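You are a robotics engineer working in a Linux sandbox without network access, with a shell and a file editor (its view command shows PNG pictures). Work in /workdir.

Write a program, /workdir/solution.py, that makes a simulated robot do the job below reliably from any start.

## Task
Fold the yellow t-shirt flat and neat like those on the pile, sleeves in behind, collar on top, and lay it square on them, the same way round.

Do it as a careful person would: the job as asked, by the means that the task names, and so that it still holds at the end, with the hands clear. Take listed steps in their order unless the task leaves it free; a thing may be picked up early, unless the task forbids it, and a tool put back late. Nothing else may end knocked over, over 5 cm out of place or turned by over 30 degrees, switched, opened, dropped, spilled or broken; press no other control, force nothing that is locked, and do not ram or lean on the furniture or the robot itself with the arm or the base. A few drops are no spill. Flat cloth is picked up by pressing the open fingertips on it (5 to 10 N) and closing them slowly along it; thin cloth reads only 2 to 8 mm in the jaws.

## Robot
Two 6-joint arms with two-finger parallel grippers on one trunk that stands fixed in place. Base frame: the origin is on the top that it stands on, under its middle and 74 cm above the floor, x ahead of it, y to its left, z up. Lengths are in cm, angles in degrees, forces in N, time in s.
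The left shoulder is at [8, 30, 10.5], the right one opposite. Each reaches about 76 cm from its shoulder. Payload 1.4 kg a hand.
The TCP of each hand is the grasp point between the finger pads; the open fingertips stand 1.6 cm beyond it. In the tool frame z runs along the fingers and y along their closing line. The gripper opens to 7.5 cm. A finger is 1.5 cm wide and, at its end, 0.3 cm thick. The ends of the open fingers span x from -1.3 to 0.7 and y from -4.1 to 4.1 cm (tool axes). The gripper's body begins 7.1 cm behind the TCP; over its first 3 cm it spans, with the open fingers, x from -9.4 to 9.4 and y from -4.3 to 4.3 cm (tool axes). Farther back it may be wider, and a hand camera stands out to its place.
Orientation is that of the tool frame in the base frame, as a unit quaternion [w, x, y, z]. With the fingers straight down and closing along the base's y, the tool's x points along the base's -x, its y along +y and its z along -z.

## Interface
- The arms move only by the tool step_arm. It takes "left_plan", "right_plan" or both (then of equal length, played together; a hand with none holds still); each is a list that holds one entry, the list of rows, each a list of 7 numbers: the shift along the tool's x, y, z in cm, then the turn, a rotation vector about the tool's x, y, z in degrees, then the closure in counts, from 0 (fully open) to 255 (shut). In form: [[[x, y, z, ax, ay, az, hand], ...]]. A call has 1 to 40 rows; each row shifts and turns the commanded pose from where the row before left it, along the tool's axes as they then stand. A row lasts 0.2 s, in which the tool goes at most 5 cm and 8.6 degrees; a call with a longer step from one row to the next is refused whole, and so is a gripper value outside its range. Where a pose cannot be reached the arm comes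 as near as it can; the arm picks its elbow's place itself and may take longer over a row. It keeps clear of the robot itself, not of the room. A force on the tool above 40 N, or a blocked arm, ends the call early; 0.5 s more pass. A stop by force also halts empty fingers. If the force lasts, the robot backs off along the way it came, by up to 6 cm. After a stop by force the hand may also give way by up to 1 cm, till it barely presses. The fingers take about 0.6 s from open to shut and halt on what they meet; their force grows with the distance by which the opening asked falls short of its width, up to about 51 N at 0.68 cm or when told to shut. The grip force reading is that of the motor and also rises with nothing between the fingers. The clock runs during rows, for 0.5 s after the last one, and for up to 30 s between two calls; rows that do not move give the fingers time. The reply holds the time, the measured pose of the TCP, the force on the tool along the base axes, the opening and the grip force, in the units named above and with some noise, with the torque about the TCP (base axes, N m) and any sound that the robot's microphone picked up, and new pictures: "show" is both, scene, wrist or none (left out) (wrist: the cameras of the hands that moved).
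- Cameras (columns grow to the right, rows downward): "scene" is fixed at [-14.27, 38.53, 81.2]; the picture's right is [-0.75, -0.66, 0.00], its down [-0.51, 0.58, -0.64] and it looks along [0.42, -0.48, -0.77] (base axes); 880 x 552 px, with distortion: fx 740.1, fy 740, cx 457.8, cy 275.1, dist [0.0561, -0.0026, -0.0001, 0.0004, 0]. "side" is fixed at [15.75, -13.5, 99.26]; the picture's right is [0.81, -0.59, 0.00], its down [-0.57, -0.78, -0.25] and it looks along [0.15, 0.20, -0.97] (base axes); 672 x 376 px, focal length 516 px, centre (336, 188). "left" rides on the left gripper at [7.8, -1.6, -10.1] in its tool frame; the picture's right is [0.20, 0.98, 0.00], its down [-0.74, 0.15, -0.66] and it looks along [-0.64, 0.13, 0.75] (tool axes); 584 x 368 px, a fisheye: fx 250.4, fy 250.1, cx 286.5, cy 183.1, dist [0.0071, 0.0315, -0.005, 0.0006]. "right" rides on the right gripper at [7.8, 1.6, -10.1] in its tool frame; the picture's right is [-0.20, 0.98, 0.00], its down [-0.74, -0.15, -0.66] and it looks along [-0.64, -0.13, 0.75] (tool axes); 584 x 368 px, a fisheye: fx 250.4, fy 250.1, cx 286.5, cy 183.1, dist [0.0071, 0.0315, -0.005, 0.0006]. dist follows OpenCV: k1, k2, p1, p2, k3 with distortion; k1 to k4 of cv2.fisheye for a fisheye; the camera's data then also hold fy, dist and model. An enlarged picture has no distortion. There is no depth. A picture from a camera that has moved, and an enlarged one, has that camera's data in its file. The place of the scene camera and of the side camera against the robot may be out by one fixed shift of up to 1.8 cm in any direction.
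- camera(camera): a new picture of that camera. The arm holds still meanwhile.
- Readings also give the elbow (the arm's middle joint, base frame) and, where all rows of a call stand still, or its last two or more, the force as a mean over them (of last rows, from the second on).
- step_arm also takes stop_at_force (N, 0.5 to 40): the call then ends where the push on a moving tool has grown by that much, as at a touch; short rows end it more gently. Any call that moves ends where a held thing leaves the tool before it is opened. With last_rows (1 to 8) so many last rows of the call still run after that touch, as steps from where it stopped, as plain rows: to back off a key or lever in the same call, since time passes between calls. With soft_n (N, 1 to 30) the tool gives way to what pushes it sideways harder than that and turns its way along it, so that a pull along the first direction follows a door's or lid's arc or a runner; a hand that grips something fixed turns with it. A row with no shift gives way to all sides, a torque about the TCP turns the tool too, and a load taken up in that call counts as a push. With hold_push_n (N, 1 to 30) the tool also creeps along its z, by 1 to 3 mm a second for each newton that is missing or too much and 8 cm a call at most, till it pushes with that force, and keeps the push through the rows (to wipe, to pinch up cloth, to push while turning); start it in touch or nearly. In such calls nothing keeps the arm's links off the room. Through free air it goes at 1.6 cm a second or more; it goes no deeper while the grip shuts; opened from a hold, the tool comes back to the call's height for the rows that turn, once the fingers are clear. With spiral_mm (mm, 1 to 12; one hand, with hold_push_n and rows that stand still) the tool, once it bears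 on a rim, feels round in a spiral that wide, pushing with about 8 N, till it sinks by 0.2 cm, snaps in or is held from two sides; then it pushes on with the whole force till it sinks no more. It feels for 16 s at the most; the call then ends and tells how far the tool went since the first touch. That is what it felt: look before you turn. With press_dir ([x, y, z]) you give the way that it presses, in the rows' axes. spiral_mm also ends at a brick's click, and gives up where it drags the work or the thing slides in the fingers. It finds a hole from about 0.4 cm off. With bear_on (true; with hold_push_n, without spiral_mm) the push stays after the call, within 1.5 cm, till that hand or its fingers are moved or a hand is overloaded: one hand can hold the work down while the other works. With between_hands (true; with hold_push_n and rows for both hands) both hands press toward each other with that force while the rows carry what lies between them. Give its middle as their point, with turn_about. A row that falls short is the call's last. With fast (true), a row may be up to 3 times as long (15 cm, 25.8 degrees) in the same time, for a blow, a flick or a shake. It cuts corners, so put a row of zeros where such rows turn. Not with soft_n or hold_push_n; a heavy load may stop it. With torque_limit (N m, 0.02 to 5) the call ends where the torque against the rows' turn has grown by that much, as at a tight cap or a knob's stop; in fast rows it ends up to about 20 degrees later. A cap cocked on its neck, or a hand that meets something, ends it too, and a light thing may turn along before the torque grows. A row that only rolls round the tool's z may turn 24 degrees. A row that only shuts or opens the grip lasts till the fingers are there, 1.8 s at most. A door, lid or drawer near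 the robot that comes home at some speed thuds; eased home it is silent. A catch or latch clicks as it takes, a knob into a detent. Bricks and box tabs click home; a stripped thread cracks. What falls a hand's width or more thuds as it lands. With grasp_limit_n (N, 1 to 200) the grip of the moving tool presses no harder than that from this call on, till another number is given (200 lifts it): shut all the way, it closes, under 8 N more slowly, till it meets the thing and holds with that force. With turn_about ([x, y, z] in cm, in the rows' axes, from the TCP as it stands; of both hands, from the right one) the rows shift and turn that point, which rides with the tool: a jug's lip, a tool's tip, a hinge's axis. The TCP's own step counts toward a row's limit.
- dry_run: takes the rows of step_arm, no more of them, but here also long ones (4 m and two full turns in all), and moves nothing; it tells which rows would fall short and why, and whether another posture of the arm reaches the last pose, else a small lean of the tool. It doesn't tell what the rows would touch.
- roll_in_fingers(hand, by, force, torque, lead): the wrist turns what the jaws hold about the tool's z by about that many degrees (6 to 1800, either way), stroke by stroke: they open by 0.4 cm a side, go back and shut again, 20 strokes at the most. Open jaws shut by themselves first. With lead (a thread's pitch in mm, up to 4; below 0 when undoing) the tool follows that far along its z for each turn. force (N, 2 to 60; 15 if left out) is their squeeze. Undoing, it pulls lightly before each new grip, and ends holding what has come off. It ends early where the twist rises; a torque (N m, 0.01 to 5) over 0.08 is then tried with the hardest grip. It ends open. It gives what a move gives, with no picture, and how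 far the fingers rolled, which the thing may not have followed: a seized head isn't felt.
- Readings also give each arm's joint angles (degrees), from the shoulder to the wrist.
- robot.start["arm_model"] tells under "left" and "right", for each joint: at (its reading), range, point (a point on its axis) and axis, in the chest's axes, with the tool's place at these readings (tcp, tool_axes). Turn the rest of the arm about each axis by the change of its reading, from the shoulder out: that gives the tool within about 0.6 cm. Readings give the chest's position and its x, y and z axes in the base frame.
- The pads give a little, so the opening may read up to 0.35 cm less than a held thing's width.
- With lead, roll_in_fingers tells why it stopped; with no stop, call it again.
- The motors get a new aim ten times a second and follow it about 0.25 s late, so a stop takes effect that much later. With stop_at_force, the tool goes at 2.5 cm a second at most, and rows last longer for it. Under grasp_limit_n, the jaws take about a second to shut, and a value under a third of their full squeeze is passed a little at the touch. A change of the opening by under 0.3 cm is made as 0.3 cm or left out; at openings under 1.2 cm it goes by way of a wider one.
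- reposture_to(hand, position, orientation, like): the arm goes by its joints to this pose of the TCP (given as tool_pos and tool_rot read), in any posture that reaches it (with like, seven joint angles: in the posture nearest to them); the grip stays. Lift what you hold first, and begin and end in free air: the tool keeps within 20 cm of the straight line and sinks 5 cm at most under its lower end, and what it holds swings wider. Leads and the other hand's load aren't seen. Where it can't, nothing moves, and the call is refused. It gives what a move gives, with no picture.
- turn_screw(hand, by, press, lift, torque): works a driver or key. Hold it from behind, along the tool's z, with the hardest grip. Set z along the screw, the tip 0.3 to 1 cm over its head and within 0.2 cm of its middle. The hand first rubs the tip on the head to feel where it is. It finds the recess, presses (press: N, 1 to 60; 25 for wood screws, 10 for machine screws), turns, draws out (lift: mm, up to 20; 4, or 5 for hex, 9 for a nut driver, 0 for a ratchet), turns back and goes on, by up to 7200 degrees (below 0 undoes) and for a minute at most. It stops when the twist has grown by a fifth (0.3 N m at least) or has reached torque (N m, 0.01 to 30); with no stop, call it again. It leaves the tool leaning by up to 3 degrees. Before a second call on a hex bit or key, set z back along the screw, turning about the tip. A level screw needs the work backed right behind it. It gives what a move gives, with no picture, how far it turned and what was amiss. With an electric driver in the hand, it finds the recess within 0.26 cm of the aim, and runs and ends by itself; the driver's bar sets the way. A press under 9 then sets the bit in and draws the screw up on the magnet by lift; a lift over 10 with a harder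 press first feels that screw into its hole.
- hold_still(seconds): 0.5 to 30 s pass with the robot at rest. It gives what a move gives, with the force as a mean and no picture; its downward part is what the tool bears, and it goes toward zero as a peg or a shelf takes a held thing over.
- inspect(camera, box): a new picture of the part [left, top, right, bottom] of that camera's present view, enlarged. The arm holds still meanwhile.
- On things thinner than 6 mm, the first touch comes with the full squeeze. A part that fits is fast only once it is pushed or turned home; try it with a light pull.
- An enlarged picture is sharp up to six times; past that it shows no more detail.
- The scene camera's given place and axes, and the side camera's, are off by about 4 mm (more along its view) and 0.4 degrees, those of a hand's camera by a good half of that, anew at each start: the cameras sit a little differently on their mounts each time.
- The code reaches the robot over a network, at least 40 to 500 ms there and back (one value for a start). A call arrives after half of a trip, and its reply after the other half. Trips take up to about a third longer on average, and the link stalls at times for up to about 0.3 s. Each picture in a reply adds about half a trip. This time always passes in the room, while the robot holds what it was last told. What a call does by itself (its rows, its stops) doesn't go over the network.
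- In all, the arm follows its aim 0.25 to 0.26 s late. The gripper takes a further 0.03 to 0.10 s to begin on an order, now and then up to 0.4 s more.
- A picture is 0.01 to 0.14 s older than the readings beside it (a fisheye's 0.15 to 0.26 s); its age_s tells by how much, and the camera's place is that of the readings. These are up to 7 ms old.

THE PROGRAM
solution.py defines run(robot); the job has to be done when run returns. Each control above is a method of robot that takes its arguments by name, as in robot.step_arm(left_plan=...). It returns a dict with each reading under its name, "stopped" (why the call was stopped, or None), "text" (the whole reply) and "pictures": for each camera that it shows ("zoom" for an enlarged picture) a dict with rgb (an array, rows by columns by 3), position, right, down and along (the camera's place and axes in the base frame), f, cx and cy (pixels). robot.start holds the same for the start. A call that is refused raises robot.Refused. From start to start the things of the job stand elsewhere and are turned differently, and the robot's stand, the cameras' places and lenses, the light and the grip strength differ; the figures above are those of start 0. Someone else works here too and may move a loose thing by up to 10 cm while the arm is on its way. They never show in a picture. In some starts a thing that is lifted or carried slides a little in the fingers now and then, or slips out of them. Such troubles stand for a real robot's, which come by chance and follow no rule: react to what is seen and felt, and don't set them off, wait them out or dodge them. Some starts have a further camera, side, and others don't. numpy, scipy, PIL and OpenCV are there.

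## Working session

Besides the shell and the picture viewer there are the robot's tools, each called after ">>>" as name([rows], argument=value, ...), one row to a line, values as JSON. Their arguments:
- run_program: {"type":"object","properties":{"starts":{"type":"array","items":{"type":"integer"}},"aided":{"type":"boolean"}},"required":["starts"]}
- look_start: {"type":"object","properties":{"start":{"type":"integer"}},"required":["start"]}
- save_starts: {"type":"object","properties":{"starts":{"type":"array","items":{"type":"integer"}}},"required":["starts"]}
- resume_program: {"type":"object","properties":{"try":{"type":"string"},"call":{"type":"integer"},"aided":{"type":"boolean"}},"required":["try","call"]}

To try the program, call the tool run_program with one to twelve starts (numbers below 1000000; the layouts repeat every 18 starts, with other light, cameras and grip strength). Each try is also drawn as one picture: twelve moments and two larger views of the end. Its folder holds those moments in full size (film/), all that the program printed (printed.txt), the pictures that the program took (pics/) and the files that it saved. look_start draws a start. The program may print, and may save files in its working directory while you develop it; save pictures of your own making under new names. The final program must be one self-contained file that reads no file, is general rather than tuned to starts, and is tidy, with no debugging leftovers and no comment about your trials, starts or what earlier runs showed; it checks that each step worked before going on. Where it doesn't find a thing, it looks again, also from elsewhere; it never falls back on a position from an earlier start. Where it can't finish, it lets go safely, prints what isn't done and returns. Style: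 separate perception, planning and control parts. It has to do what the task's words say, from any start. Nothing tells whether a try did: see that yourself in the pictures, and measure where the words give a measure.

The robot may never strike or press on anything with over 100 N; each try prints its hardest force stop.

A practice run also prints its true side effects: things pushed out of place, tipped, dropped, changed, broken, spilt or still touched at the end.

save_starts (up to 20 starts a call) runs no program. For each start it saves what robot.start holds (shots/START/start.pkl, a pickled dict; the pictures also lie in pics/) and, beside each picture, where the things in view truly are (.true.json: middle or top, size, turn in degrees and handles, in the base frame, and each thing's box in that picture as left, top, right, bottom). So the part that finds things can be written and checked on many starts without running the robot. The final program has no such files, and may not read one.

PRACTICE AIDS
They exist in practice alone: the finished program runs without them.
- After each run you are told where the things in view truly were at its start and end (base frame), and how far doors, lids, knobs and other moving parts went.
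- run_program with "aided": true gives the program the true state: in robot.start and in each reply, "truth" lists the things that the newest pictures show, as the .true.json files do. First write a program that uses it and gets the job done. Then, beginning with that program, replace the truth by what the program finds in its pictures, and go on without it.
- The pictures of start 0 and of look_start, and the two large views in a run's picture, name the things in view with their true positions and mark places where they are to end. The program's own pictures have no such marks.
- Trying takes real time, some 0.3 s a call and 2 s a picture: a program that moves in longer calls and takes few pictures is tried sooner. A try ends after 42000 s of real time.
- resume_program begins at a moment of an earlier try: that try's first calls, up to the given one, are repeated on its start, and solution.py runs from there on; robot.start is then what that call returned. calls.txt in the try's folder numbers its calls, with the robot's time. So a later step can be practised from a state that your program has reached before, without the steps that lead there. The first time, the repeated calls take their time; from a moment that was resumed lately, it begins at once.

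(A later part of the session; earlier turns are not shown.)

```bash
cd /workdir && cat src/a_model.py src/b_percept.py
```

```text
"""Spread out the yellow t-shirt, fold it like those on the pile and lay it on them.

Lengths are in cm and angles in degrees, in the robot's base frame. The file has four parts:
models (robot, cameras, shirt), perception, planning and control.
"""
import itertools
from dataclasses import dataclass, replace

import cv2
import numpy as np
from scipy import ndimage, optimize
from scipy.spatial import cKDTree
from scipy.spatial.transform import Rotation

# ======================================================================================
# Models
# ======================================================================================

HANDS = ("left", "right")
SIDE = {"left": 1, "right": -1}
UP = np.array([0.0, 0.0, 1.0])
FINGERS_DOWN = np.diag([-1.0, 1.0, -1.0])
TIP_IN_TOOL = np.array([-0.3, 0.0, 1.6])
FULL_GAP = 7.5

# Upright parts of the stand (x, y, height, radius), and the plates under the arms.
POSTS = np.array([[0, 0, 3, 5.8], [0, 0, 70, 2.5], [6, 30, 10, 6.0], [6, -30, 10, 6.0]])
POLE_LEAN = 0.16
PLATE_X, PLATE_Y = (2.4, 9.6), (20.0, 40.0)

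# Balls (x, y, z, radius) that enclose the left hand's fingers, body and camera, in the tool frame.
FINGER_BALLS = 4
HAND_BALLS = np.array([[-0.3, 2.5, -0.5, 1.8], [-0.3, -2.5, -0.5, 1.8], [-2.5, 3, -5.2, 2.8], [-2.5, -3, -5.2, 2.8],
                       [-4.4, 2.8, -8.4, 3.6], [-4.4, -2.8, -8.4, 3.6], [-4.4, 0, -13, 3.4],
                       [2.5, -0.9, -11.6, 1.6], [8.8, -1.7, -11.4, 2.2]])


def length(v):
    return np.linalg.norm(v, axis=-1)


def unit(v):
    return np.asarray(v, float) / np.maximum(length(v), 1e-9)[..., None]


def angle_of(v):
    return np.degrees(np.arctan2(v[..., 1], v[..., 0]))


def heading(angle):
    return np.stack([np.cos(np.radians(angle)), np.sin(np.radians(angle))], -1)


def wrapped(angle, period=360.0):
    return (angle + period / 2) % period - period / 2


def turned(points, angle):
    """Plane points turned about the origin."""
    points = np.asarray(points, float)
    return points[..., :1] * heading(angle) + points[..., 1:2] * heading(angle + 90)


def at_height(points, z):
    points = np.asarray(points, float)[..., :2]
    return np.concatenate([points, np.full_like(points[..., :1], z)], -1)


def matrix_of(quaternion):
    return Rotation.from_quat(np.roll(quaternion, -1)).as_matrix()


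def resampled(line, step):
    """Points at even steps along a polyline."""
    line = np.asarray(line, float)
    run = np.r_[0, np.cumsum(length(np.diff(line, axis=0)))]
    count = max(int(round(run[-1] / step)), 2)
    stops = (np.arange(count) + 0.5) * run[-1] / count
    return np.stack([np.interp(stops, run, column) for column in line.T], -1)


class Chain:
    """Closed-form kinematics and rough shape of one arm. Poses are given at the fingertips."""

    def __init__(self, hand, model, chest):
        live = [i for i, axis in enumerate(model["axis"]) if np.any(axis)]
        point, axis = np.array(model["point"])[live] + chest, unit(np.array(model["axis"])[live])
        tool = Rotation.from_matrix(np.array(model["tool_axes"]).T).as_matrix()
        tip = np.array(model["tcp"]) + chest + tool @ TIP_IN_TOOL
        wrist = point[5] + axis[5] * ((point[4] - point[5]) @ axis[5])
        self.range = np.array(model["range"])[live]
        self.foot = point[0, :2]
        self.shoulder = length((point[1] - point[0])[:2]), point[1, 2]
        self.links = length(np.diff([*point[1:4], wrist], axis=0))
        self.wrist_in_tool = tool.T @ (wrist - tip)
        self.hand_balls = HAND_BALLS[:, :3] * [1, SIDE[hand], 1] - TIP_IN_TOOL
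        self.radii = np.r_[HAND_BALLS[:, 3], 3.8, 4.0, 4.4, 3.8, 3.8, 4.4, 5.5, 3.8, 3.8, 3.8, 4.2]
        self.sign = np.sign([axis[0, 2], 1, 1, 1, np.cross(axis[4], tool[:, 2]) @ axis[3], -axis[5] @ tool[:, 2]])
        self.zero = np.array(model["at"])[live] - self._solve(tip, tool)[0]

    def _solve(self, tip, rot):
        """Joint angles and the places of the joints from wrist to shoulder; NaN where out of reach."""
        wrist = tip + rot @ self.wrist_in_tool
        flat = wrist[..., :2] - self.foot
        out = at_height(unit(flat), 0.0)
        along = rot[..., 2]
        pitch = np.arctan2((along * out).sum(-1), along[..., 2]) % (2 * np.pi)
        swing = np.arcsin(np.clip(along[..., 1] * out[..., 0] - along[..., 0] * out[..., 1], -1, 1))

        def ray(tilt):
            return out * np.sin(tilt)[..., None] + UP * np.cos(tilt)[..., None]

        hinge = ray(pitch + np.pi / 2)
        roll = np.arctan2((rot[..., 1] * hinge).sum(-1), (rot[..., 0] * hinge).sum(-1))
        a, b, c = self.links
        r = length(flat) - self.shoulder[0] - c * np.sin(pitch)
        z = wrist[..., 2] - self.shoulder[1] - c * np.cos(pitch)
        with np.errstate(invalid="ignore"):
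            elbow = np.arccos((r * r + z * z - a * a - b * b) / (2 * a * b))
        upper = np.arctan2(r, z) - np.arctan2(b * np.sin(elbow), a + b * np.cos(elbow))
        angles = np.stack([np.arctan2(flat[..., 1], flat[..., 0]), upper, elbow, pitch - upper - elbow, swing, roll], -1)
        shoulder = at_height(self.foot, self.shoulder[1]) + self.shoulder[0] * out
        places = wrist, wrist - 5.5 * hinge, wrist - c * ray(pitch), shoulder + a * ray(upper), shoulder
        return np.degrees(angles) * self.sign, places, ray(upper + elbow - np.pi / 2)

    def slack(self, tip, rot):
        """Degrees left to the nearest joint limit; negative where a pose is out of reach."""
        angles = self._solve(tip, rot)[0]
        room = np.minimum(angles + self.zero - self.range[:, 0], self.range[:, 1] - angles - self.zero).min(-1)
        return np.nan_to_num(np.minimum(room, (angles[..., 2] - 14) / 3), nan=-99.0)

    def balls(self, tip, rot):
        """Centres of the balls that enclose hand and arm."""
        _, (wrist, motor, end, elbow, shoulder), crest = self._solve(tip, rot)
        links = (end, elbow + 5 * crest), (elbow, shoulder)
        arm = [wrist, motor] + [a + share * (b - a) for a, b in links for share in (0, 0.25, 0.5, 0.75)] + [shoulder]
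        hand = tip[..., None, :] + self.hand_balls @ np.swapaxes(rot, -1, -2)
        return np.concatenate([hand, np.stack(arm, -2)], -2)

    def clearance(self, balls):
        """Least gap of hand and forearm to the stand, and of the hand to its own upper arm."""
        hand, free = len(HAND_BALLS), len(self.radii) - 4
        offset = balls[..., :free, None, :] - POSTS[:, :3]
        offset[..., 2] = np.maximum(offset[..., 2], 0)
        stand = length(offset) - POSTS[:, 3] - self.radii[:free, None]
        own = length(balls[..., :hand, None, :] - balls[..., None, free:, :]) - self.radii[:hand, None] - self.radii[free:]
        return np.minimum(stand.min((-2, -1)), own.min((-2, -1)))

    def bearing(self, point):
        return angle_of(np.asarray(point, float)[..., :2] - self.foot)


class View:
    """One picture with its camera."""

    def __init__(self, picture, shift=0.0):
        self.rgb = picture["rgb"]
        self.pos = np.array(picture["position"], float) + shift
        self.axes = np.array([picture["right"], picture["down"], picture["along"]], float)
        self.focal = np.array([picture["f"], picture.get("fy", picture["f"])], float)
        self.centre = np.array([picture["cx"], picture["cy"]], float)
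        self.dist = np.array(picture.get("dist", np.zeros(5)), float)
        self.fisheye = picture.get("model") == "fisheye"

    def project(self, points):
        """Pixels of points in space; far outside the picture for points out of view."""
        d = (np.asarray(points, float) - self.pos) @ self.axes.T
        k = self.dist
        if self.fisheye:
            r = np.maximum(length(d[..., :2]), 1e-9)
            a = np.arctan2(r, d[..., 2])
            a2 = a * a
            xy = d[..., :2] * (a * (1 + a2 * (k[0] + a2 * (k[1] + a2 * (k[2] + a2 * k[3])))) / r)[..., None]
            ahead = a < 1.0
        else:
            x, y = np.moveaxis(d[..., :2] / np.maximum(d[..., 2:], 1), -1, 0)
            r2 = np.minimum(x * x + y * y, 4)
            s = 1 + r2 * (k[0] + r2 * (k[1] + r2 * k[4]))
            xy = np.stack([x * s + 2 * k[2] * x * y + k[3] * (r2 + 2 * x * x),
                           y * s + k[2] * (r2 + 2 * y * y) + 2 * k[3] * x * y], -1)
            ahead = d[..., 2] > 1
        return np.where(ahead[..., None], xy * self.focal + self.centre, -1e4)

    def on_plane(self, pixels, z):
        """Where the rays through these pixels meet the level plane at height z."""
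        pixels = np.asarray(pixels, float)
        camera = np.array([[self.focal[0], 0, self.centre[0]], [0, self.focal[1], self.centre[1]], [0, 0, 1]])
        undistort = cv2.fisheye.undistortPoints if self.fisheye else cv2.undistortPoints
        rays = at_height(undistort(pixels.reshape(-1, 1, 2), camera, self.dist).reshape(pixels.shape), 1.0) @ self.axes
        return (self.pos + rays * (z - self.pos[2]) / np.minimum(rays[..., 2:], -1e-3))[..., :2]


class Pattern:
    """The flat shirt: x runs from the collar down to the hem, y across from the middle."""
    LENGTH = 43.2
    NECK, SLEEVE_TIP, CUFF_END, ARMPIT, HEM = (0.0, 5.1), (11.0, 25.1), (19.1, 19.7), (17.6, 16.2), (LENGTH, 16.2)
    MIDDLE = np.array([LENGTH / 2, 0.0])
    PRINT = np.array([17.0, 0.0])

    def __init__(self):
        half = [[self.HEM, self.ARMPIT], [self.ARMPIT, self.CUFF_END], [self.CUFF_END, self.SLEEVE_TIP],
                [self.SLEEVE_TIP, (4.4, 13.5), (1.7, 6.9), self.NECK]]
        mirrored = [np.array(edge[::-1]) * [1, -1] for edge in half[::-1]]
        hem = [mirrored[-1][-1], self.HEM]
        neck = [self.NECK, (1.0, 2.8), (1.2, 0.0), (1.0, -2.8), mirrored[0][0]]
        edges = [resampled(edge, 1.0) for edge in [hem, *half, neck, *mirrored]]
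        self.points = np.concatenate(edges)
        self.normals = np.concatenate([turned(unit(np.gradient(edge, axis=0)), -90) for edge in edges])
        self.edge = np.concatenate([np.full(len(edge), i) for i, edge in enumerate(edges)])
        self.corners = np.flatnonzero(self.edge != np.roll(self.edge, 1))
        self.tree = cKDTree(self.points)

    def contains(self, points):
        nearest = self.tree.query(points)[1]
        return ((points - self.points[nearest]) * self.normals[nearest]).sum(-1) < 0.5


PATTERN = Pattern()
FOLDED_WIDTH, FOLDED_LENGTH, PILE_HEIGHT = 18.9, 22.9, 4.2

# ======================================================================================
# Perception
# ======================================================================================

CELL = 0.25
GRID_ORIGIN = np.array([-20.0, -85.0])
GRID = GRID_ORIGIN + CELL * np.moveaxis(np.indices((340, 680)), 0, -1)
TABLE_TINT = 0.78, 1.21


def sampled(image, pixels):
    pixels = np.asarray(pixels, np.float32)
    rows = pixels.reshape(-1, pixels.shape[-2], 2)
    return cv2.remap(image, rows[..., 0], rows[..., 1], cv2.INTER_LINEAR).reshape(pixels.shape[:-1] + image.shape[2:])


def on_grid(layer, points):
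    """Values of a plan-view layer at points of the table plane."""
    cells = np.clip(np.rint((np.asarray(points)[..., :2] - GRID_ORIGIN) / CELL).astype(int), 0, np.array(layer.shape[:2]) - 1)
    return layer[cells[..., 0], cells[..., 1]]


def grown(mask, by):
    """The mask widened by so many cm, or narrowed if that is negative."""
    disc = cv2.getStructuringElement(cv2.MORPH_ELLIPSE, (2 * int(round(abs(by) / CELL)) + 1,) * 2)
    return (cv2.dilate if by > 0 else cv2.erode)(mask.astype(np.uint8), disc) > 0


def largest_patch(mask):
    labels, count = ndimage.label(mask)
    return labels == 1 + np.argmax(np.bincount(labels.ravel())[1:]) if count else mask


def area_of(mask):
    return np.count_nonzero(mask) * CELL ** 2


def balanced(rgb):
    """The picture without its colour cast, judged by the blue table."""
    r, g, b = (rgb[::4, ::4].reshape(-1, 3).astype(np.float32) + 4).T
    table = (r > 0.64 * g) & (r < 0.95 * g) & (b > g) & (b < 1.5 * g) & (b > 1.2 * r) & (g > 45) & (b < 250)
    if table.sum() < 200:
        return rgb
    gain = [TABLE_TINT[0] / np.median(r[table] / g[table]), 1, TABLE_TINT[1] / np.median(b[table] / g[table])]
    return np.clip(rgb * np.float32(gain / np.max(gain)), 0, 255).astype(np.uint8)


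class Colours:
    """Colour classes of a picture, from ratios that do not depend on its brightness."""

    def __init__(self, rgb):
        r, g, b = np.moveaxis(cv2.GaussianBlur(rgb.astype(np.float32), (0, 0), 0.7) + 4, -1, 0)
        self.value = np.maximum(np.maximum(r, g), b)
        self.yellow = (b < 0.58 * g) & (g > 0.62 * r) & (g < 1.06 * r) & (r > 35)
        self.warm = (b < 0.85 * g) & (g > 0.55 * r) & (g < 1.1 * r) & (r > 30)
        self.orange = (g < 0.58 * r) & (b < 0.5 * r) & (r > 60)
        self.teal = (r < 0.65 * g) & (b < 1.14 * g) & (b > 0.72 * g) & (g > 30)
        self.blue = (b > 1.08 * g) & (g > 1.08 * r) & (b > 1.27 * r) & (b > 35)
        self.pale = (b > 0.78 * g) & (r > 0.85 * b) & (g > 0.8 * r)


def camera_shift(view):
    """How far a fixed camera truly stands from its given place, judged by the dark plates under the arms."""
    points, normals = [], []
    for side in (1, -1):
        for x in np.arange(PLATE_X[0] + 0.6, PLATE_X[1] - 0.5, 0.4):
            points += [(x, side * PLATE_Y[0]), (x, side * PLATE_Y[1])]
            normals += [(0, -side), (0, side)]
        for y in np.r_[PLATE_Y[0] + np.arange(0.6, 7, 0.6), PLATE_Y[1] - np.arange(0.6, 7, 0.6)]:
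            points += [(PLATE_X[0], side * y), (PLATE_X[1], side * y)]
            normals += [(-1, 0), (1, 0)]
    points, normals = at_height(points, 0.2), at_height(normals, 0.0)
    rgb = view.rgb.astype(np.float32)
    blue = cv2.GaussianBlur(np.maximum(rgb[..., 2] - rgb[..., 0], 0), (0, 0), 0.7)
    dark = cv2.GaussianBlur((rgb.max(-1) < 110).astype(np.float32), (0, 0), 0.7)
    best = np.zeros(3)
    for span, step, gap in ((3.0, 0.5, 0.5), (0.6, 0.15, 0.25)):
        axis = np.arange(-span, span + 1e-6, step)
        shifts = best + np.stack(np.meshgrid(axis, axis, axis), -1).reshape(-1, 3)
        inner = view.project(points - gap * normals - shifts[:, None])
        outer = view.project(points + gap * normals - shifts[:, None])
        score = (np.maximum(sampled(blue, outer) - sampled(blue, inner), 0) * sampled(dark, inner)).sum(1)
        best = shifts[np.argmax(score / max(score.max(), 1) - 0.004 * (shifts ** 2).sum(1))]
    return best


def unblocked(view, balls):
    """Picture mask that is 1 where none of the balls (x, y, z, radius) or the stand is in the way."""
    mask = np.ones(view.rgb.shape[:2], np.float32)
    stand = [(x - POLE_LEAN * z, y, z, 0.8 * radius) for x, y, top, radius in POSTS for z in np.arange(0, top + 1, 2.0)]
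    for *centre, radius in [*balls, *stand]:
        depth = (centre - view.pos) @ view.axes[2]
        if depth > 1:
            pixel = view.project(centre)
            cv2.circle(mask, (int(pixel[0]), int(pixel[1])), int((radius + 0.7) * view.focal[0] / depth), 0, -1)
    return mask


class PlanView:
    """The table from straight above, put together from several pictures; earlier ones take precedence."""

    def __init__(self, views, balls, z=0.4):
        self.rgb = np.zeros(GRID.shape[:2] + (3,), np.uint8)
        self.seen = np.zeros(GRID.shape[:2], bool)
        self.z = z
        for view in views:
            self.add(view, balls)

    def add(self, view, balls):
        pixels = view.project(at_height(GRID, self.z))
        new = (sampled(unblocked(view, balls), pixels) > 0.99) & ~self.seen
        self.rgb[new] = sampled(balanced(view.rgb), pixels)[new]
        self.seen |= new


def find_table(plan):
    """Front edge (x), right edge and left edge (y) of the blue top, as far as it is seen."""
    top = grown(grown(Colours(plan.rgb).blue & plan.seen, -1.5), 1.5)
    top &= largest_patch(grown(top, 12))
    edges = []
    for axis, way in ((0, 1), (1, -1), (1, 1)):
        ends = np.where(top, way * GRID[..., axis], -np.inf).max(axis)
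        edges.append(way * np.sort(ends)[-int(8 / CELL)])
    return edges


@dataclass
class Outline:
    """The shirt from above: its region, its rim (anticlockwise, in steps of RIM_STEP) and its print."""
    mask: np.ndarray
    rim: np.ndarray
    normals: np.ndarray
    sure: np.ndarray
    printed: np.ndarray

    def corners(self, reach=3.0):
        """Indices of the rim's outward corners, with the angle and the inward direction along the whole rim."""
        count = int(reach / RIM_STEP)
        back, ahead = np.roll(self.rim, count, 0) - self.rim, np.roll(self.rim, -count, 0) - self.rim
        angle = (angle_of(back) - angle_of(ahead)) % 360
        sharpest = angle == ndimage.minimum_filter1d(angle, 2 * count - 1, mode="wrap")
        return np.flatnonzero(sharpest & (angle < 155) & self.sure), angle, heading(angle_of(ahead) + angle / 2)


RIM_STEP = 0.5


def find_shirt(plan, table):
    """The outline of the yellow shirt on the table (a mask), or None."""
    colours = Colours(plan.rgb)
    core = grown(grown(colours.yellow & plan.seen & table, -0.25), 0.25)
    core &= largest_patch(grown(core, 1.5))
    if area_of(core) < 60:
        return None
    core = ndimage.binary_propagation(core, mask=colours.yellow & plan.seen & grown(table, 4))
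    filled = ndimage.binary_fill_holes(core | (grown(core, 0.25) & colours.warm & table))
    bright = colours.value > 0.75 * np.median(colours.value[core])
    ink = (colours.pale & bright | colours.orange) & plan.seen & grown(grown(filled, 4), -4)
    ink = grown(grown(ink, -0.25), 0.25) & grown(table, -0.5)
    mask = largest_patch(ndimage.binary_fill_holes(grown(grown(filled | ink, 0.25), -0.25)))
    contour = max(cv2.findContours(mask.astype(np.uint8), cv2.RETR_EXTERNAL, cv2.CHAIN_APPROX_NONE)[0], key=len)
    rim = ndimage.gaussian_filter1d(GRID_ORIGIN + CELL * contour[:, 0, ::-1], 1.2, axis=0, mode="wrap")
    rim = resampled(np.r_[rim, rim[:1]], RIM_STEP)
    normals = turned(unit(np.roll(rim, -2, 0) - np.roll(rim, 2, 0)), -90)
    printed = (ink | colours.blue) & grown(mask, -1.0)
    return Outline(mask, rim, normals, on_grid(grown(plan.seen, -0.75), rim), printed)


@dataclass
class Frame:
    """A shirt's own axes on the table: from the middle of its collar end, x runs down its length."""
    origin: np.ndarray
    angle: float

    def place(self, points):
        return self.origin + turned(points, self.angle)

    def local(self, points):
        return turned(np.asarray(points)[..., :2] - self.origin, -self.angle)


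@dataclass
class Match(Frame):
    """A placing of the flat pattern on an outline; fit tells for each pattern point how well it lies on the rim."""
    fit: np.ndarray
    score: float


def likely_placings(rim, normals, count=70):
    """Origins and angles of the pattern that many pairs of like-turned rim and pattern points vote for."""
    turn = angle_of(normals)[:, None] - angle_of(PATTERN.normals)
    corner = rim.min(0) - 35
    size = (rim.max(0) + 36 - corner).astype(int)
    found = []
    for angle in range(0, 360, 4):
        i, j = np.nonzero(np.abs(wrapped(turn - angle)) < 12)
        cells = np.rint(rim[i] - turned(PATTERN.points[j] - PATTERN.MIDDLE, angle) - corner).astype(int)
        weight = 1 / np.sqrt(np.bincount(PATTERN.edge))[PATTERN.edge[j]]
        votes = np.bincount(cells[:, 0] * size[1] + cells[:, 1], weight, size.prod()).reshape(size)
        votes = cv2.GaussianBlur(votes.astype(np.float32), (0, 0), 0.8)
        peaks = np.argwhere((votes == cv2.dilate(votes, np.ones((5, 5)))) & (votes > 0.75 * votes.max()))
        found += [(votes[tuple(p)], *(corner + p - turned(PATTERN.MIDDLE, angle)), angle) for p in peaks]
    found = np.array(sorted(found, reverse=True)[:count])
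    return found[:, 1:3], found[:, 3]


def match_pattern(outline):
    """The distinct ways in which part of the flat pattern fits the outline, best first."""
    rim, normals = outline.rim[outline.sure], outline.normals[outline.sure]
    tree = cKDTree(np.c_[rim, 3 * normals])
    origins, angles = likely_placings(rim, normals)
    for slack in (1.5, 1.2, 0.9, 0.7, 0.7, 0.7):
        arms, facing = turned(PATTERN.points, angles[:, None]), turned(PATTERN.normals, angles[:, None])
        gap, nearest = tree.query(np.concatenate([origins[:, None] + arms, 3 * facing], -1), distance_upper_bound=3)
        fit = np.exp(-0.5 * (gap / slack) ** 2)
        miss = ((rim[nearest % len(rim)] - origins[:, None] - arms) * facing).sum(-1)
        slope = np.concatenate([facing, (turned(arms, 90) * facing).sum(-1, keepdims=True)], -1)
        step = np.linalg.solve(np.einsum("kn,kni,knj->kij", fit, slope, slope) + np.diag([1, 1, 100]),
                               np.einsum("kn,kni->ki", fit * miss, slope)[..., None])[..., 0]
        origins, angles = origins + step[:, :2], angles + np.degrees(step[:, 2])
    cloth, ink = GRID[::6, ::6][outline.mask[::6, ::6]], GRID[outline.printed]
    matches = []
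    for origin, angle, row in zip(origins, angles, np.minimum(1.25 * fit, 1)):
        match = Match(origin, angle, row, 0.0)
        edges = (np.sqrt(np.bincount(PATTERN.edge, row) + 1) - 1).sum()
        corners = (row[PATTERN.corners - 2] * row[PATTERN.corners + 1]).sum()
        match.score = 2 * edges + 2 * corners + 8 * PATTERN.contains(match.local(cloth)).mean()
        if len(ink) > 50 and length(match.local(ink.mean(0)) - PATTERN.PRINT) < 5:
            match.score += 3
        matches.append(match)
    distinct = []
    for match in sorted(matches, key=lambda m: -m.score):
        if all(abs(wrapped(match.angle - m.angle)) > 15 or length(match.origin - m.origin) > 6 for m in distinct):
            distinct.append(match)
    return distinct


def local_shift(outline, frame, part, reach):
    """How far a part of the pattern (a mask of its points) has to be shifted, in the frame's axes, to lie on the rim."""
    axis = np.arange(-reach, reach + 0.01, 0.2)
    shifts = np.stack(np.meshgrid(axis, axis), -1).reshape(-1, 2)
    tree = cKDTree(np.c_[frame.local(outline.rim), turned(outline.normals, -frame.angle)])
    gaps = tree.query(np.c_[PATTERN.points, PATTERN.normals][part] + np.c_[shifts, 0 * shifts][:, None])[0]
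    return shifts[np.argmin(np.minimum(gaps, 1.2).mean(1) + 0.01 * length(shifts))]


@dataclass
class Slab(Frame):
    """A folded shirt as a rectangle, with what spoils that shape."""
    length: float = FOLDED_LENGTH
    width: float = FOLDED_WIDTH
    taper: float = 0.0
    skew: float = 0.0
    overhang: float = 0.0
    fill: float = 1.0
    collar: float = 0.0

    def middle(self):
        return self.place([self.length / 2, 0])

    def seen_along(self, turn):
        """The same rectangle with its x axis turned by 0 or a quarter turn."""
        along, across = (self.width, self.length) if turn else (self.length, self.width)
        return Slab(self.middle() - along / 2 * heading(self.angle + turn), self.angle + turn, along, across)

    def outside(self, points):
        """How far points lie outside the rectangle; negative inside it."""
        size = np.array([self.length, self.width])
        return (abs(self.local(points) - [self.length / 2, 0]) - size / 2).max(-1)


def median_line(x, y):
    """Slope and offset of a line through points, unmoved by a few strays."""
    i, j = np.nonzero(x[:, None] - x > 3)
    slope = np.median((y[i] - y[j]) / (x[i] - x[j])) if len(i) else 0.0
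    return slope, np.median(y - slope * x)


def fit_slab(outline, angle):
    """The rectangle of a folded shirt whose length runs from the collar roughly in this direction."""
    frame = Frame(GRID[outline.mask].mean(0), angle)
    for _ in range(3):
        (x, y), facing = frame.local(outline.rim).T, turned(outline.normals, -frame.angle)
        sides = [(side * facing[:, 1] > 0.8) & (side * y > 0) for side in (1, -1)]
        (left_slope, left), (right_slope, right) = (median_line(x[side], y[side]) for side in sides)
        frame = Frame(frame.place([0, (left + right) / 2]), frame.angle + np.degrees((left_slope + right_slope) / 2))
    end = (facing[:, 0] > 0.8) & (x > 0)
    skew, far = median_line(y[end], x[end])
    near = np.sort(x)[2]
    slab = Slab(frame.place([near, 0]), frame.angle, far - near, left - right)
    slab.taper, slab.skew = (left_slope - right_slope) * slab.length, skew * slab.width
    slab.overhang = slab.outside(outline.rim).max()
    slab.fill = outline.mask[slab.outside(GRID) < 0].mean()
    slab.collar = local_shift(outline, slab, length(PATTERN.points) < 7.5, 4.6)[1]
    return slab
```

```bash
cd /workdir && cat src/c_plan.py
```

```text
# ======================================================================================
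# Planning
# ======================================================================================

ARM_SPACE_X = (-19.0, 54.5)


@dataclass(frozen=True)
class Aim:
    """A hand's goal: fingertip place, turn about the vertical, lean of the fingers toward x and y, and opening."""
    pos: np.ndarray
    yaw: float = 0.0
    lean: tuple = (0.0, 0.0)
    gap: float = 0.0

    @staticmethod
    def of(vector):
        return Aim(vector[:3], vector[3], tuple(vector[4:6]), vector[6])

    def vector(self):
        return np.r_[self.pos, self.yaw, self.lean, self.gap]

    def to(self, pos=None, **changes):
        return replace(self, pos=np.array(self.pos if pos is None else pos, float), **changes)

    def raised(self, by, **changes):
        return self.to(self.pos + by * UP, **changes)

    def carried(self, pivot, place, turn):
        """The shut hand, moved along with a point of the table plane to a new place and turned about it."""
        return Aim(place + at_height(turned(self.pos[:2] - pivot, turn), 0.0), self.yaw + turn, tuple(turned(self.lean, turn)))


@dataclass(frozen=True)
class Leg:
    """A stretch of motion to these aims; with swing it goes round the arms' feet instead of straight."""
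    aims: dict
    speed: float = 45.0
    seconds: float = 0.2
    swing: bool = False


@dataclass(frozen=True)
class Grasp:
    """A pinch on the cloth: its middle, the direction of the closing line, and the opening to begin with."""
    point: np.ndarray
    closing: float
    gap: float


def leaning(lean):
    lean = np.radians(lean)
    axis = np.stack([lean[..., 1], -lean[..., 0], 0 * lean[..., 0]], -1)
    return Rotation.from_rotvec(axis.reshape(-1, 3)).as_matrix().reshape(axis.shape + (3,))


def orient(chain, aims, tilts=np.arange(0.0, 150.0, 1.5)):
    """Tool orientations for aim vectors, tilted outward as far as the arm's reach demands; the tilt is inf if none will do."""
    wish = leaning(aims[:, 4:6]) @ Rotation.from_rotvec(aims[:, 3:4] * UP, degrees=True).as_matrix() @ FINGERS_DOWN
    rots = leaning(unit(aims[:, :2] - chain.foot)[:, None] * tilts[:, None]) @ wish[:, None]
    slack = chain.slack(aims[:, None, :3], rots)
    best, rows = np.argmax(np.minimum(slack, 4.0), axis=1), np.arange(len(aims))
    return rots[rows, best], np.where(slack[rows, best] > 1, tilts[best], np.inf)


def between(chain, start, end, shares, swing):
    """Aim vectors at these shares of the way, which runs straight or, with swing, round the arm's foot."""
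    aims = start + shares[:, None] * (end - start)
    if swing:
        ends = np.array([start[:2], end[:2]])
        radius = np.interp(shares, (0, 1), length(ends - chain.foot))
        aims[:, :2] = chain.foot + radius[:, None] * heading(np.interp(shares, (0, 1), chain.bearing(ends)))
    return aims


def off_the_foot(chain, place, radius):
    """The place, moved forward if need be to lie this far from the arm's foot."""
    least = chain.foot[0] + np.sqrt(max(radius ** 2 - (place[1] - chain.foot[1]) ** 2, 0))
    return np.array([max(place[0], least), place[1], place[2]])


class Site:
    """The table top, the part of it where the fingers can work, and the lane between its side edge and the pile."""

    def __init__(self, edges, pile=None):
        self.front, right, left = edges
        x, y = GRID[..., 0], GRID[..., 1]
        self.table = (x < self.front) & (y > right) & (y < left)
        self.taken = pile.outside(GRID) < 3.0 if pile else np.zeros_like(self.table)
        stand = (length(GRID[..., None, :] - POSTS[:, :2]) < POSTS[:, 3] + 6.5).any(-1)
        self.free = grown(self.table & ~stand & ~self.taken, -0.75)
        others = y[self.taken & (x > PLATE_X[1])]
        self.lane = np.max(np.r_[others[others < 0] + 3, right, -32]), np.min(np.r_[others[others > 0] - 3, left, 32])
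        self.far = min(self.front, 48.0)
        self.centre = np.array([self.far - 16, self.middle(46)])

    def middle(self, span):
        """The y nearest to straight ahead at which something this wide fits into the lane."""
        low, high = self.lane[0] + span / 2, self.lane[1] - span / 2
        return np.clip(0, low, high) if low < high else (low + high) / 2


class Postures:
    """Picks turns and leans of the hands that the arms can take without meeting the stand or each other."""

    def __init__(self, chains, site):
        self.chains, self.site = chains, site

    def _judge(self, hand, aims, tilts):
        """The cost of each aim vector (inf where it cannot be taken) and the arm's balls there."""
        chain = self.chains[hand]
        rots, tilt = orient(chain, aims, tilts)
        balls = chain.balls(aims[:, :3], rots)
        inside = (balls[..., 0] - chain.radii > ARM_SPACE_X[0]) & (balls[..., 0] + chain.radii < ARM_SPACE_X[1])
        ground = 0.5 + (PILE_HEIGHT + 0.5) * on_grid(self.site.taken, np.nan_to_num(balls))
        inside[:, FINGER_BALLS:] &= (balls[..., 2] - chain.radii > ground)[:, FINGER_BALLS:]
        room, roll = chain.clearance(balls), abs(aims[:, 3] - chain.bearing(aims))
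        cost = 0.3 * tilt + 6 * np.maximum(4 - room, 0) + 0.5 * np.maximum(roll - 95, 0)
        return np.where((room > 1.5) & (roll < 150) & inside.all(-1), cost, np.inf), balls

    def _gap(self, left, right):
        radii = self.chains["left"].radii
        return (length(left[..., :, None, :] - right[..., None, :, :]) - radii - radii[:, None]).min((-2, -1))

    def strain(self, hand, aims, exact=False):
        """The cost of the worst among these aims; with exact, no tilt for the sake of reach is allowed."""
        return self._judge(hand, np.array([aim.vector() for aim in aims]), np.arange(0.0, 1 if exact else 45, 3))[0].max()

    def splayed(self, aims):
        """The cost and the aims of two hands, leant toward each other just so far that their bodies keep clear."""
        extra = np.stack(np.meshgrid(*[np.arange(-12, 43, 6)] * 2), -1).reshape(-1, 2)
        line = unit(aims["left"].pos - aims["right"].pos)[:2]
        cost, rows, balls = 0.2 * abs(extra).sum(1), {}, []
        for hand, lean in zip(HANDS, extra.T):
            rows[hand] = np.tile(aims[hand].vector(), (len(extra), 1))
            rows[hand][:, 4:6] -= SIDE[hand] * lean[:, None] * line
            strain, shape = self._judge(hand, rows[hand], np.arange(0.0, 50, 3))
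            cost = cost + strain
            balls.append(shape)
        cost = np.where(self._gap(*balls) > 2.5, cost, np.inf)
        best = np.argmin(np.minimum(cost, 1e3 + abs(extra).sum(1)))
        return cost[best], {hand: Aim.of(rows[hand][best]) for hand in HANDS}

    def _ways(self, hand, start, end):
        """The best few ways by one stop between two aim vectors: their costs, stops, and the arm's balls along them."""
        chain, shares, stops, detours = self.chains[hand], np.arange(1, 7) / 6, [], []
        for travelled, rolled, wider in itertools.product((0.5, 0.15, 0.85), (0.5, 0.0, 1.0), (0, 5, -5, 10, -10)):
            stop = between(chain, start, end, np.array([travelled]), True)[0]
            stop[:2] += wider * unit(stop[:2] - chain.foot)
            stop[2] = max(stop[2], min(max(start[2], end[2]), 13.0))
            stop[3:6] = start[3:6] + rolled * (end - start)[3:6]
            stops.append(stop)
            detours.append(abs(wider) + 10 * abs(travelled - 0.5) + 10 * abs(rolled - 0.5))
        aims = np.array([[between(chain, start, stop, shares, True), between(chain, stop, end, shares, True)] for stop in stops])
        strain, balls = self._judge(hand, aims.reshape(-1, len(start)), np.arange(0.0, 120, 6))
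        cost = np.minimum(strain, 150).reshape(len(stops), -1).sum(1) / 3 + detours
        order = np.argsort(cost)[:14]
        return cost[order], np.array(stops)[order], balls.reshape(len(stops), -1, *balls.shape[1:])[order]

    def route(self, starts, ends):
        """Two legs through free air from the aims of both hands to the new aims of one or both."""
        costs, stops, balls = zip(*(self._ways(hand, starts[hand].vector(), ends.get(hand, starts[hand]).vector()) for hand in HANDS))
        crowding = np.nan_to_num(np.maximum(2.5 - self._gap(balls[0][:, None], balls[1]), 0)).sum(-1)
        picks = np.unravel_index(np.argmin(costs[0][:, None] + costs[1] + 20 * crowding), crowding.shape)
        middle = {hand: Aim.of(rows[i]) for hand, rows, i in zip(HANDS, stops, picks) if hand in ends}
        return [Leg(middle, 60, swing=True), Leg(ends, 60, swing=True)]

    def _shortlist(self, hand, aims, cost, tilts):
        strain, balls = self._judge(hand, aims, tilts)
        cost = cost + strain
        order = np.argsort(cost)[:min(150, np.isfinite(cost).sum())]
        return aims[order], cost[order], balls[order]

    def _cheapest(self, options):
        """The total cost and the aims of the best options that keep clear of each other; (inf, None) if there are none."""
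        if any(len(cost) == 0 for _, cost, _ in options.values()):
            return np.inf, None
        picks = dict.fromkeys(options, 0)
        if len(options) == 2:
            (_, left_cost, left), (_, right_cost, right) = (options[hand] for hand in HANDS)
            best = np.inf
            for i in range(len(left)):
                if left_cost[i] + right_cost[0] >= best:
                    break
                clear = np.flatnonzero(self._gap(left[i], right) > 2.2)
                if len(clear) and left_cost[i] + right_cost[clear[0]] < best:
                    best, picks = left_cost[i] + right_cost[clear[0]], {"left": i, "right": clear[0]}
            if best == np.inf:
                return np.inf, None
        return (sum(options[hand][1][i] for hand, i in picks.items()),
                {hand: Aim.of(options[hand][0][i]) for hand, i in picks.items()})

    def for_pinch(self, grasps, turn=0.0, twist_cost=1.0):
        """Aims with both fingertips level on the table, leaving the wrists room to turn the cloth afterwards."""
        options = {}
        for hand, grasp in grasps.items():
            twist, lean = (a.ravel() for a in np.meshgrid(np.arange(-180, 180, 10), np.arange(-45, 61, 7.5)))
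            bearing = self.chains[hand].bearing(grasp.point)
            yaw = bearing + wrapped(grasp.closing - 90 + twist - bearing)
            aims = np.tile(Aim(at_height(grasp.point, 0.0), gap=grasp.gap).vector(), (len(yaw), 1))
            aims[:, 3], aims[:, 4:6] = yaw, heading(yaw) * lean[:, None]
            tips = [grasp.point + side * (grasp.gap / 2 + 0.3) * heading(yaw + 90) for side in (1, -1)]
            cost = twist_cost * abs(wrapped(twist, 180)) + 0.5 * abs(lean) + sum(60 * ~on_grid(self.site.table, tip) for tip in tips)
            cost = np.where(on_grid(self.site.taken, tips).any(0), np.inf, cost)
            cost = cost + 0.1 * abs(yaw + turn + 20 * SIDE[hand])
            options[hand] = self._shortlist(hand, aims, cost, np.zeros(1))
        return self._cheapest(options)

    def share(self, grasps):
        """Gives one or two grasps to the hands that take them best. Returns their aims, or None."""
        results = []
        for hands in (HANDS, HANDS[::-1]):
            given = dict(zip(hands, grasps))
            turn = wrapped(90 - angle_of(given["left"].point - given["right"].point)) if len(given) == 2 else 0.0
            cost, aims = self.for_pinch(given, turn) if abs(turn) < 115 else (np.inf, None)
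            results.append((cost + 0.5 * abs(turn) - 0.3 * sum(SIDE[h] * g.point[1] for h, g in given.items()), aims))
        return min(results, key=lambda result: result[0])[1]

    def near(self, wishes):
        """The free aims nearest to these; a place too near the stand is moved forward."""
        for forward in range(0, 12, 2):
            options = {}
            for hand, wish in wishes.items():
                change = np.stack(np.meshgrid(np.arange(-135, 136, 15), [-30, -15, 0, 15, 30], [-30, -15, 0, 15, 30]), -1).reshape(-1, 3)
                aims = np.tile(wish.vector(), (len(change), 1))
                aims[:, :3] = off_the_foot(self.chains[hand], wish.pos, 14.0) + [forward, 0, 0]
                aims[:, 3:6] += change
                cost = abs(change[:, 0]) + 1.2 * length(change[:, 1:])
                options[hand] = self._shortlist(hand, aims, cost, np.arange(0.0, 150.0, 6.0))
            aims = self._cheapest(options)[1]
            if aims:
                return aims
        return wishes


def edge_grasp(point, inward, depth):
    """A pinch across the rim, with the inner finger this far on the cloth."""
    gap = min(depth + 2.0, FULL_GAP)
    return Grasp(point + (depth - gap / 2) * inward, angle_of(inward), gap)


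def usable_corners(outline, site):
    index, angle, inward = outline.corners()
    index = index[on_grid(site.free, outline.rim[index] + 1.5 * inward[index])]
    return outline.rim[index], inward[index], angle[index]


def corner_grasps(outline, site, released, depth, rng):
    """Choices of one or two pinches on an unrecognised shirt, best first, given where the hands last let go of it.

    What hung lowest lies farthest from there, and is a true corner of the shirt."""
    points, inward, angle = usable_corners(outline, site)
    merit = rng.normal(0, 0.5, len(points)) - 0.04 * angle
    picks = []
    if len(points) and len(released) == 2:
        height = abs((points - released[0]) @ turned(unit(released[0] - released[1]), 90))
        apex = np.argmax(height + merit)
        ends = [np.argmax(merit - length(points - place)) for place in released]
        ends.sort(key=lambda i: rng.normal(0, 2) - length(points[i] - points[apex]))
        picks = [[apex, end] for end in ends if height[apex] > 9 and length(points[apex] - points[end]) > 22]
        merit += height
    elif len(points) and len(released) == 1:
        far = np.argmax(length(points - released[0]) + merit)
        near = np.argmax(length(points - points[far]) + merit)
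        picks = [[far, near]] if length(points[far] - points[near]) > 38 else []
        merit += length(points - released[0])
    else:
        merit += 0.3 * np.minimum(points[:, 0], 24)
        depth += 1.0
    choices = [[edge_grasp(points[i], inward[i], depth) for i in pick] for pick in picks + list(np.argsort(-merit)[:, None])]
    cells = GRID[grown(outline.mask, -1.5) & site.free]
    if len(cells):
        choices.append([Grasp(cells[np.argmin(length(cells - site.centre))], 90.0, FULL_GAP)])
    return choices


def fold_line(side):
    """The shoulder end and the hem end of a side fold, in the pattern."""
    return np.array([[2.7, side * FOLDED_WIDTH / 2], [PATTERN.LENGTH, side * FOLDED_WIDTH / 2]])


def open_fold_line(outline, match, site):
    """Both ends of a side fold's line on the table, if the shirt lies open around them; else None."""
    best, line = 0.0, None
    for side in (1, -1):
        landmarks = np.array([PATTERN.NECK, PATTERN.HEM]) * [1, side]
        shifts = [local_shift(outline, match, length(PATTERN.points - mark) < 8, 1.6) for mark in landmarks]
        ends = match.place(fold_line(side) + shifts)
        gaps, nearest = cKDTree(outline.rim).query(ends)
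        ends = outline.rim[nearest]
        fits = [match.fit[length(PATTERN.points - mark) < 8].mean() for mark in landmarks]
        merit = min(fits) + match.fit[side * PATTERN.points[:, 1] > FOLDED_WIDTH / 2].mean()
        if min(fits) > 0.45 and gaps.max() < 1.0 and merit > 1.2 and ends[:, 0].mean() > best and on_grid(site.free, ends).all():
            best, line = ends[:, 0].mean(), ends
    return line


def line_grasps(ends):
    """Pinches that gather the cloth into a ridge along the line between two rim points."""
    along = unit(ends[1] - ends[0])
    return [Grasp(end + way * 1.6 * along, angle_of(along) + 90, 4.2) for end, way in zip(ends, (1, -1))]


def side_grasps(outline, match, site, depth):
    """Choices of pinches at the top and the bottom of one side of a recognised shirt, best first."""
    places, inward = match.place(PATTERN.points), -turned(PATTERN.normals, match.angle)
    seam = PATTERN.points[:, 0] < PATTERN.LENGTH - 0.1
    lying = (ndimage.uniform_filter1d(match.fit, 3, mode="wrap") > 0.55) & seam & (abs(PATTERN.points[:, 1]) > PATTERN.NECK[1])
    points, inward, local = places[lying], inward[lying], PATTERN.points[lying]
    doubt = np.zeros(len(points))
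    tips, tip_inward, _ = usable_corners(outline, site)
    if len(tips):
        gap, nearest = PATTERN.tree.query(match.local(tips))
        points, inward = np.r_[points, tips], np.r_[inward, tip_inward]
        local, doubt = np.r_[local, PATTERN.points[nearest]], np.r_[doubt, np.where(gap < 5, gap, np.inf)]
    doubt += np.where(on_grid(site.free, points + inward), 0.4 * np.maximum(24 - points[:, 0], 0), np.inf)
    choices = []
    for side in (1, -1) if len(points) else ():
        wanted = np.array([fold_line(side)[0], [PATTERN.LENGTH - 1.5, side * PATTERN.HEM[1]]])
        cost = length(local - wanted[:, None]) + doubt
        top, bottom = cost.argmin(1)
        if cost[0, top] < 23 and cost[1, bottom] < 14:
            choices.append((cost[0, top] + cost[1, bottom], [edge_grasp(points[i], inward[i], depth) for i in (top, bottom)]))
    return [grasps for _, grasps in sorted(choices, key=lambda choice: choice[0])]


def scoop(packet, yaw, slant, inside, gap, z):
    """The aim whose lower fingertip lies this far inside the middle of the packet's folded end."""
    inward = -heading(packet.angle)
    lower = at_height(packet.place([packet.length - inside, 0]), z)
    across = np.r_[inward * np.cos(np.radians(slant)), np.sin(np.radians(slant))]
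    return Aim(lower + across * gap / 2, yaw, tuple(slant * inward), gap)


@dataclass
class Transfer:
    """How one hand takes the folded shirt by its folded end, and lays it down elsewhere."""
    hand: str
    cost: float
    taking: list
    lifting: list
    laying: list


def transfers(postures, hand, packet, z, goal, goal_z):
    """The ways in which a hand can take the packet at height z by its far end and lay it on the goal."""
    slant, gap, before, hold = [(10, 6.0, -2.2, 3.0), (28, 5.5, 1.0, 2.8), (42, 4.8, 2.0, 3.2)][start_number() % 3]  # dev
    hang = packet.length - hold
    bearings = [postures.chains[hand].bearing(slab.place([slab.length, 0])) for slab in (packet, goal)]
    for quarter in (90, -90):
        first, last = (b + wrapped(slab.angle + quarter - b) for slab, b in zip((packet, goal), bearings))
        taking = [scoop(packet, first, slant, min(before, -1.5), gap, z), scoop(packet, first, slant, before, gap, z),
                  scoop(packet, first, slant, hold, 0.0, z)]
        lifting = [scoop(packet, first, slant / 2, hold + 2, 0.0, z + 8), scoop(packet, first, 0, hold + 8, 0.0, PILE_HEIGHT + hang + 4)]
        cost = postures.strain(hand, taking, exact=True) + postures.strain(hand, lifting)
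        for end_slant, run_up in ((25, 3), (12, 3), (25, 0), (12, 0), (0, 0)) if cost < np.inf else ():
            course = [(hang + run_up, hang + 3, 0), (hang + run_up - 1, hang - 1, 0), (0.55 * hang + 1, 0.62 * hang, 0),
                      (4, 5, 0.6), (0, 1.0, 1)]
            laying = [scoop(goal, last, share * end_slant, hold + back, 0.0, goal_z + up) for back, up, share in course]
            yield Transfer(hand, cost + postures.strain(hand, laying) - end_slant - 5 * run_up, taking, lifting, laying)


def plan_transfer(postures, packet, z, target, target_z):
    """The best transfer of the packet from height z onto the target rectangle, by its folded end if possible; or None."""
    goal = replace(packet, origin=target.place([(target.length - packet.length) / 2, 0]), angle=target.angle)
    plans = [replace(plan, cost=plan.cost + abs(turn)) for turn in (0, 90, -90) for hand in HANDS
             for plan in transfers(postures, hand, packet.seen_along(turn), z, goal.seen_along(turn), target_z)]
    return min((plan for plan in plans if plan.cost < np.inf), key=lambda plan: plan.cost, default=None)


def plan_halving(postures, site, strip, pile):
    """Pinches on both ends of the strip's middle line, and the hands' course that lays it down doubled, or None."""
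    crease = strip.length / 2 + 0.9
    middle = strip.place([crease, 0])
    grasps = line_grasps(strip.place([[crease, strip.width / 2], [crease, -strip.width / 2]]))
    raised = strip.place([crease - 5, 0])
    pinches = [postures.for_pinch(dict(zip(hands, grasps)), twist_cost=2.0) for hands in (HANDS, HANDS[::-1])]
    best, plan = np.inf, None
    for turn in range(-60, 61, 15):
        ahead = heading(strip.angle + turn)
        end = np.array([site.centre[0] + 8 * ahead[0], middle[1] + 12 * ahead[1]])
        onward = plan_transfer(postures, Slab(end - (crease - 1) * ahead, strip.angle + turn, crease), 0.0, pile, PILE_HEIGHT)
        course = [(strip.place([crease - 2, 0]), 9, 0), (raised, 17, 0.15), (raised, 23.5, 0.5), (end - 25 * ahead, 22.5, 1),
                  (end - 17 * ahead, 17, 1), (end - 7 * ahead, 8, 1), (end, 1.5, 1)]
        for cost, aims in pinches:
            if aims:
                costs, path = zip(*(postures.splayed({hand: aim.carried(middle, at_height(place, z), share * turn)
                                                      for hand, aim in aims.items()}) for place, z, share in course))
                cost += 0.3 * sum(costs) + 0.1 * abs(turn) + (onward.cost if onward else 500)
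                if cost < best:
                    best, plan = cost, (aims, path)
    return plan
```

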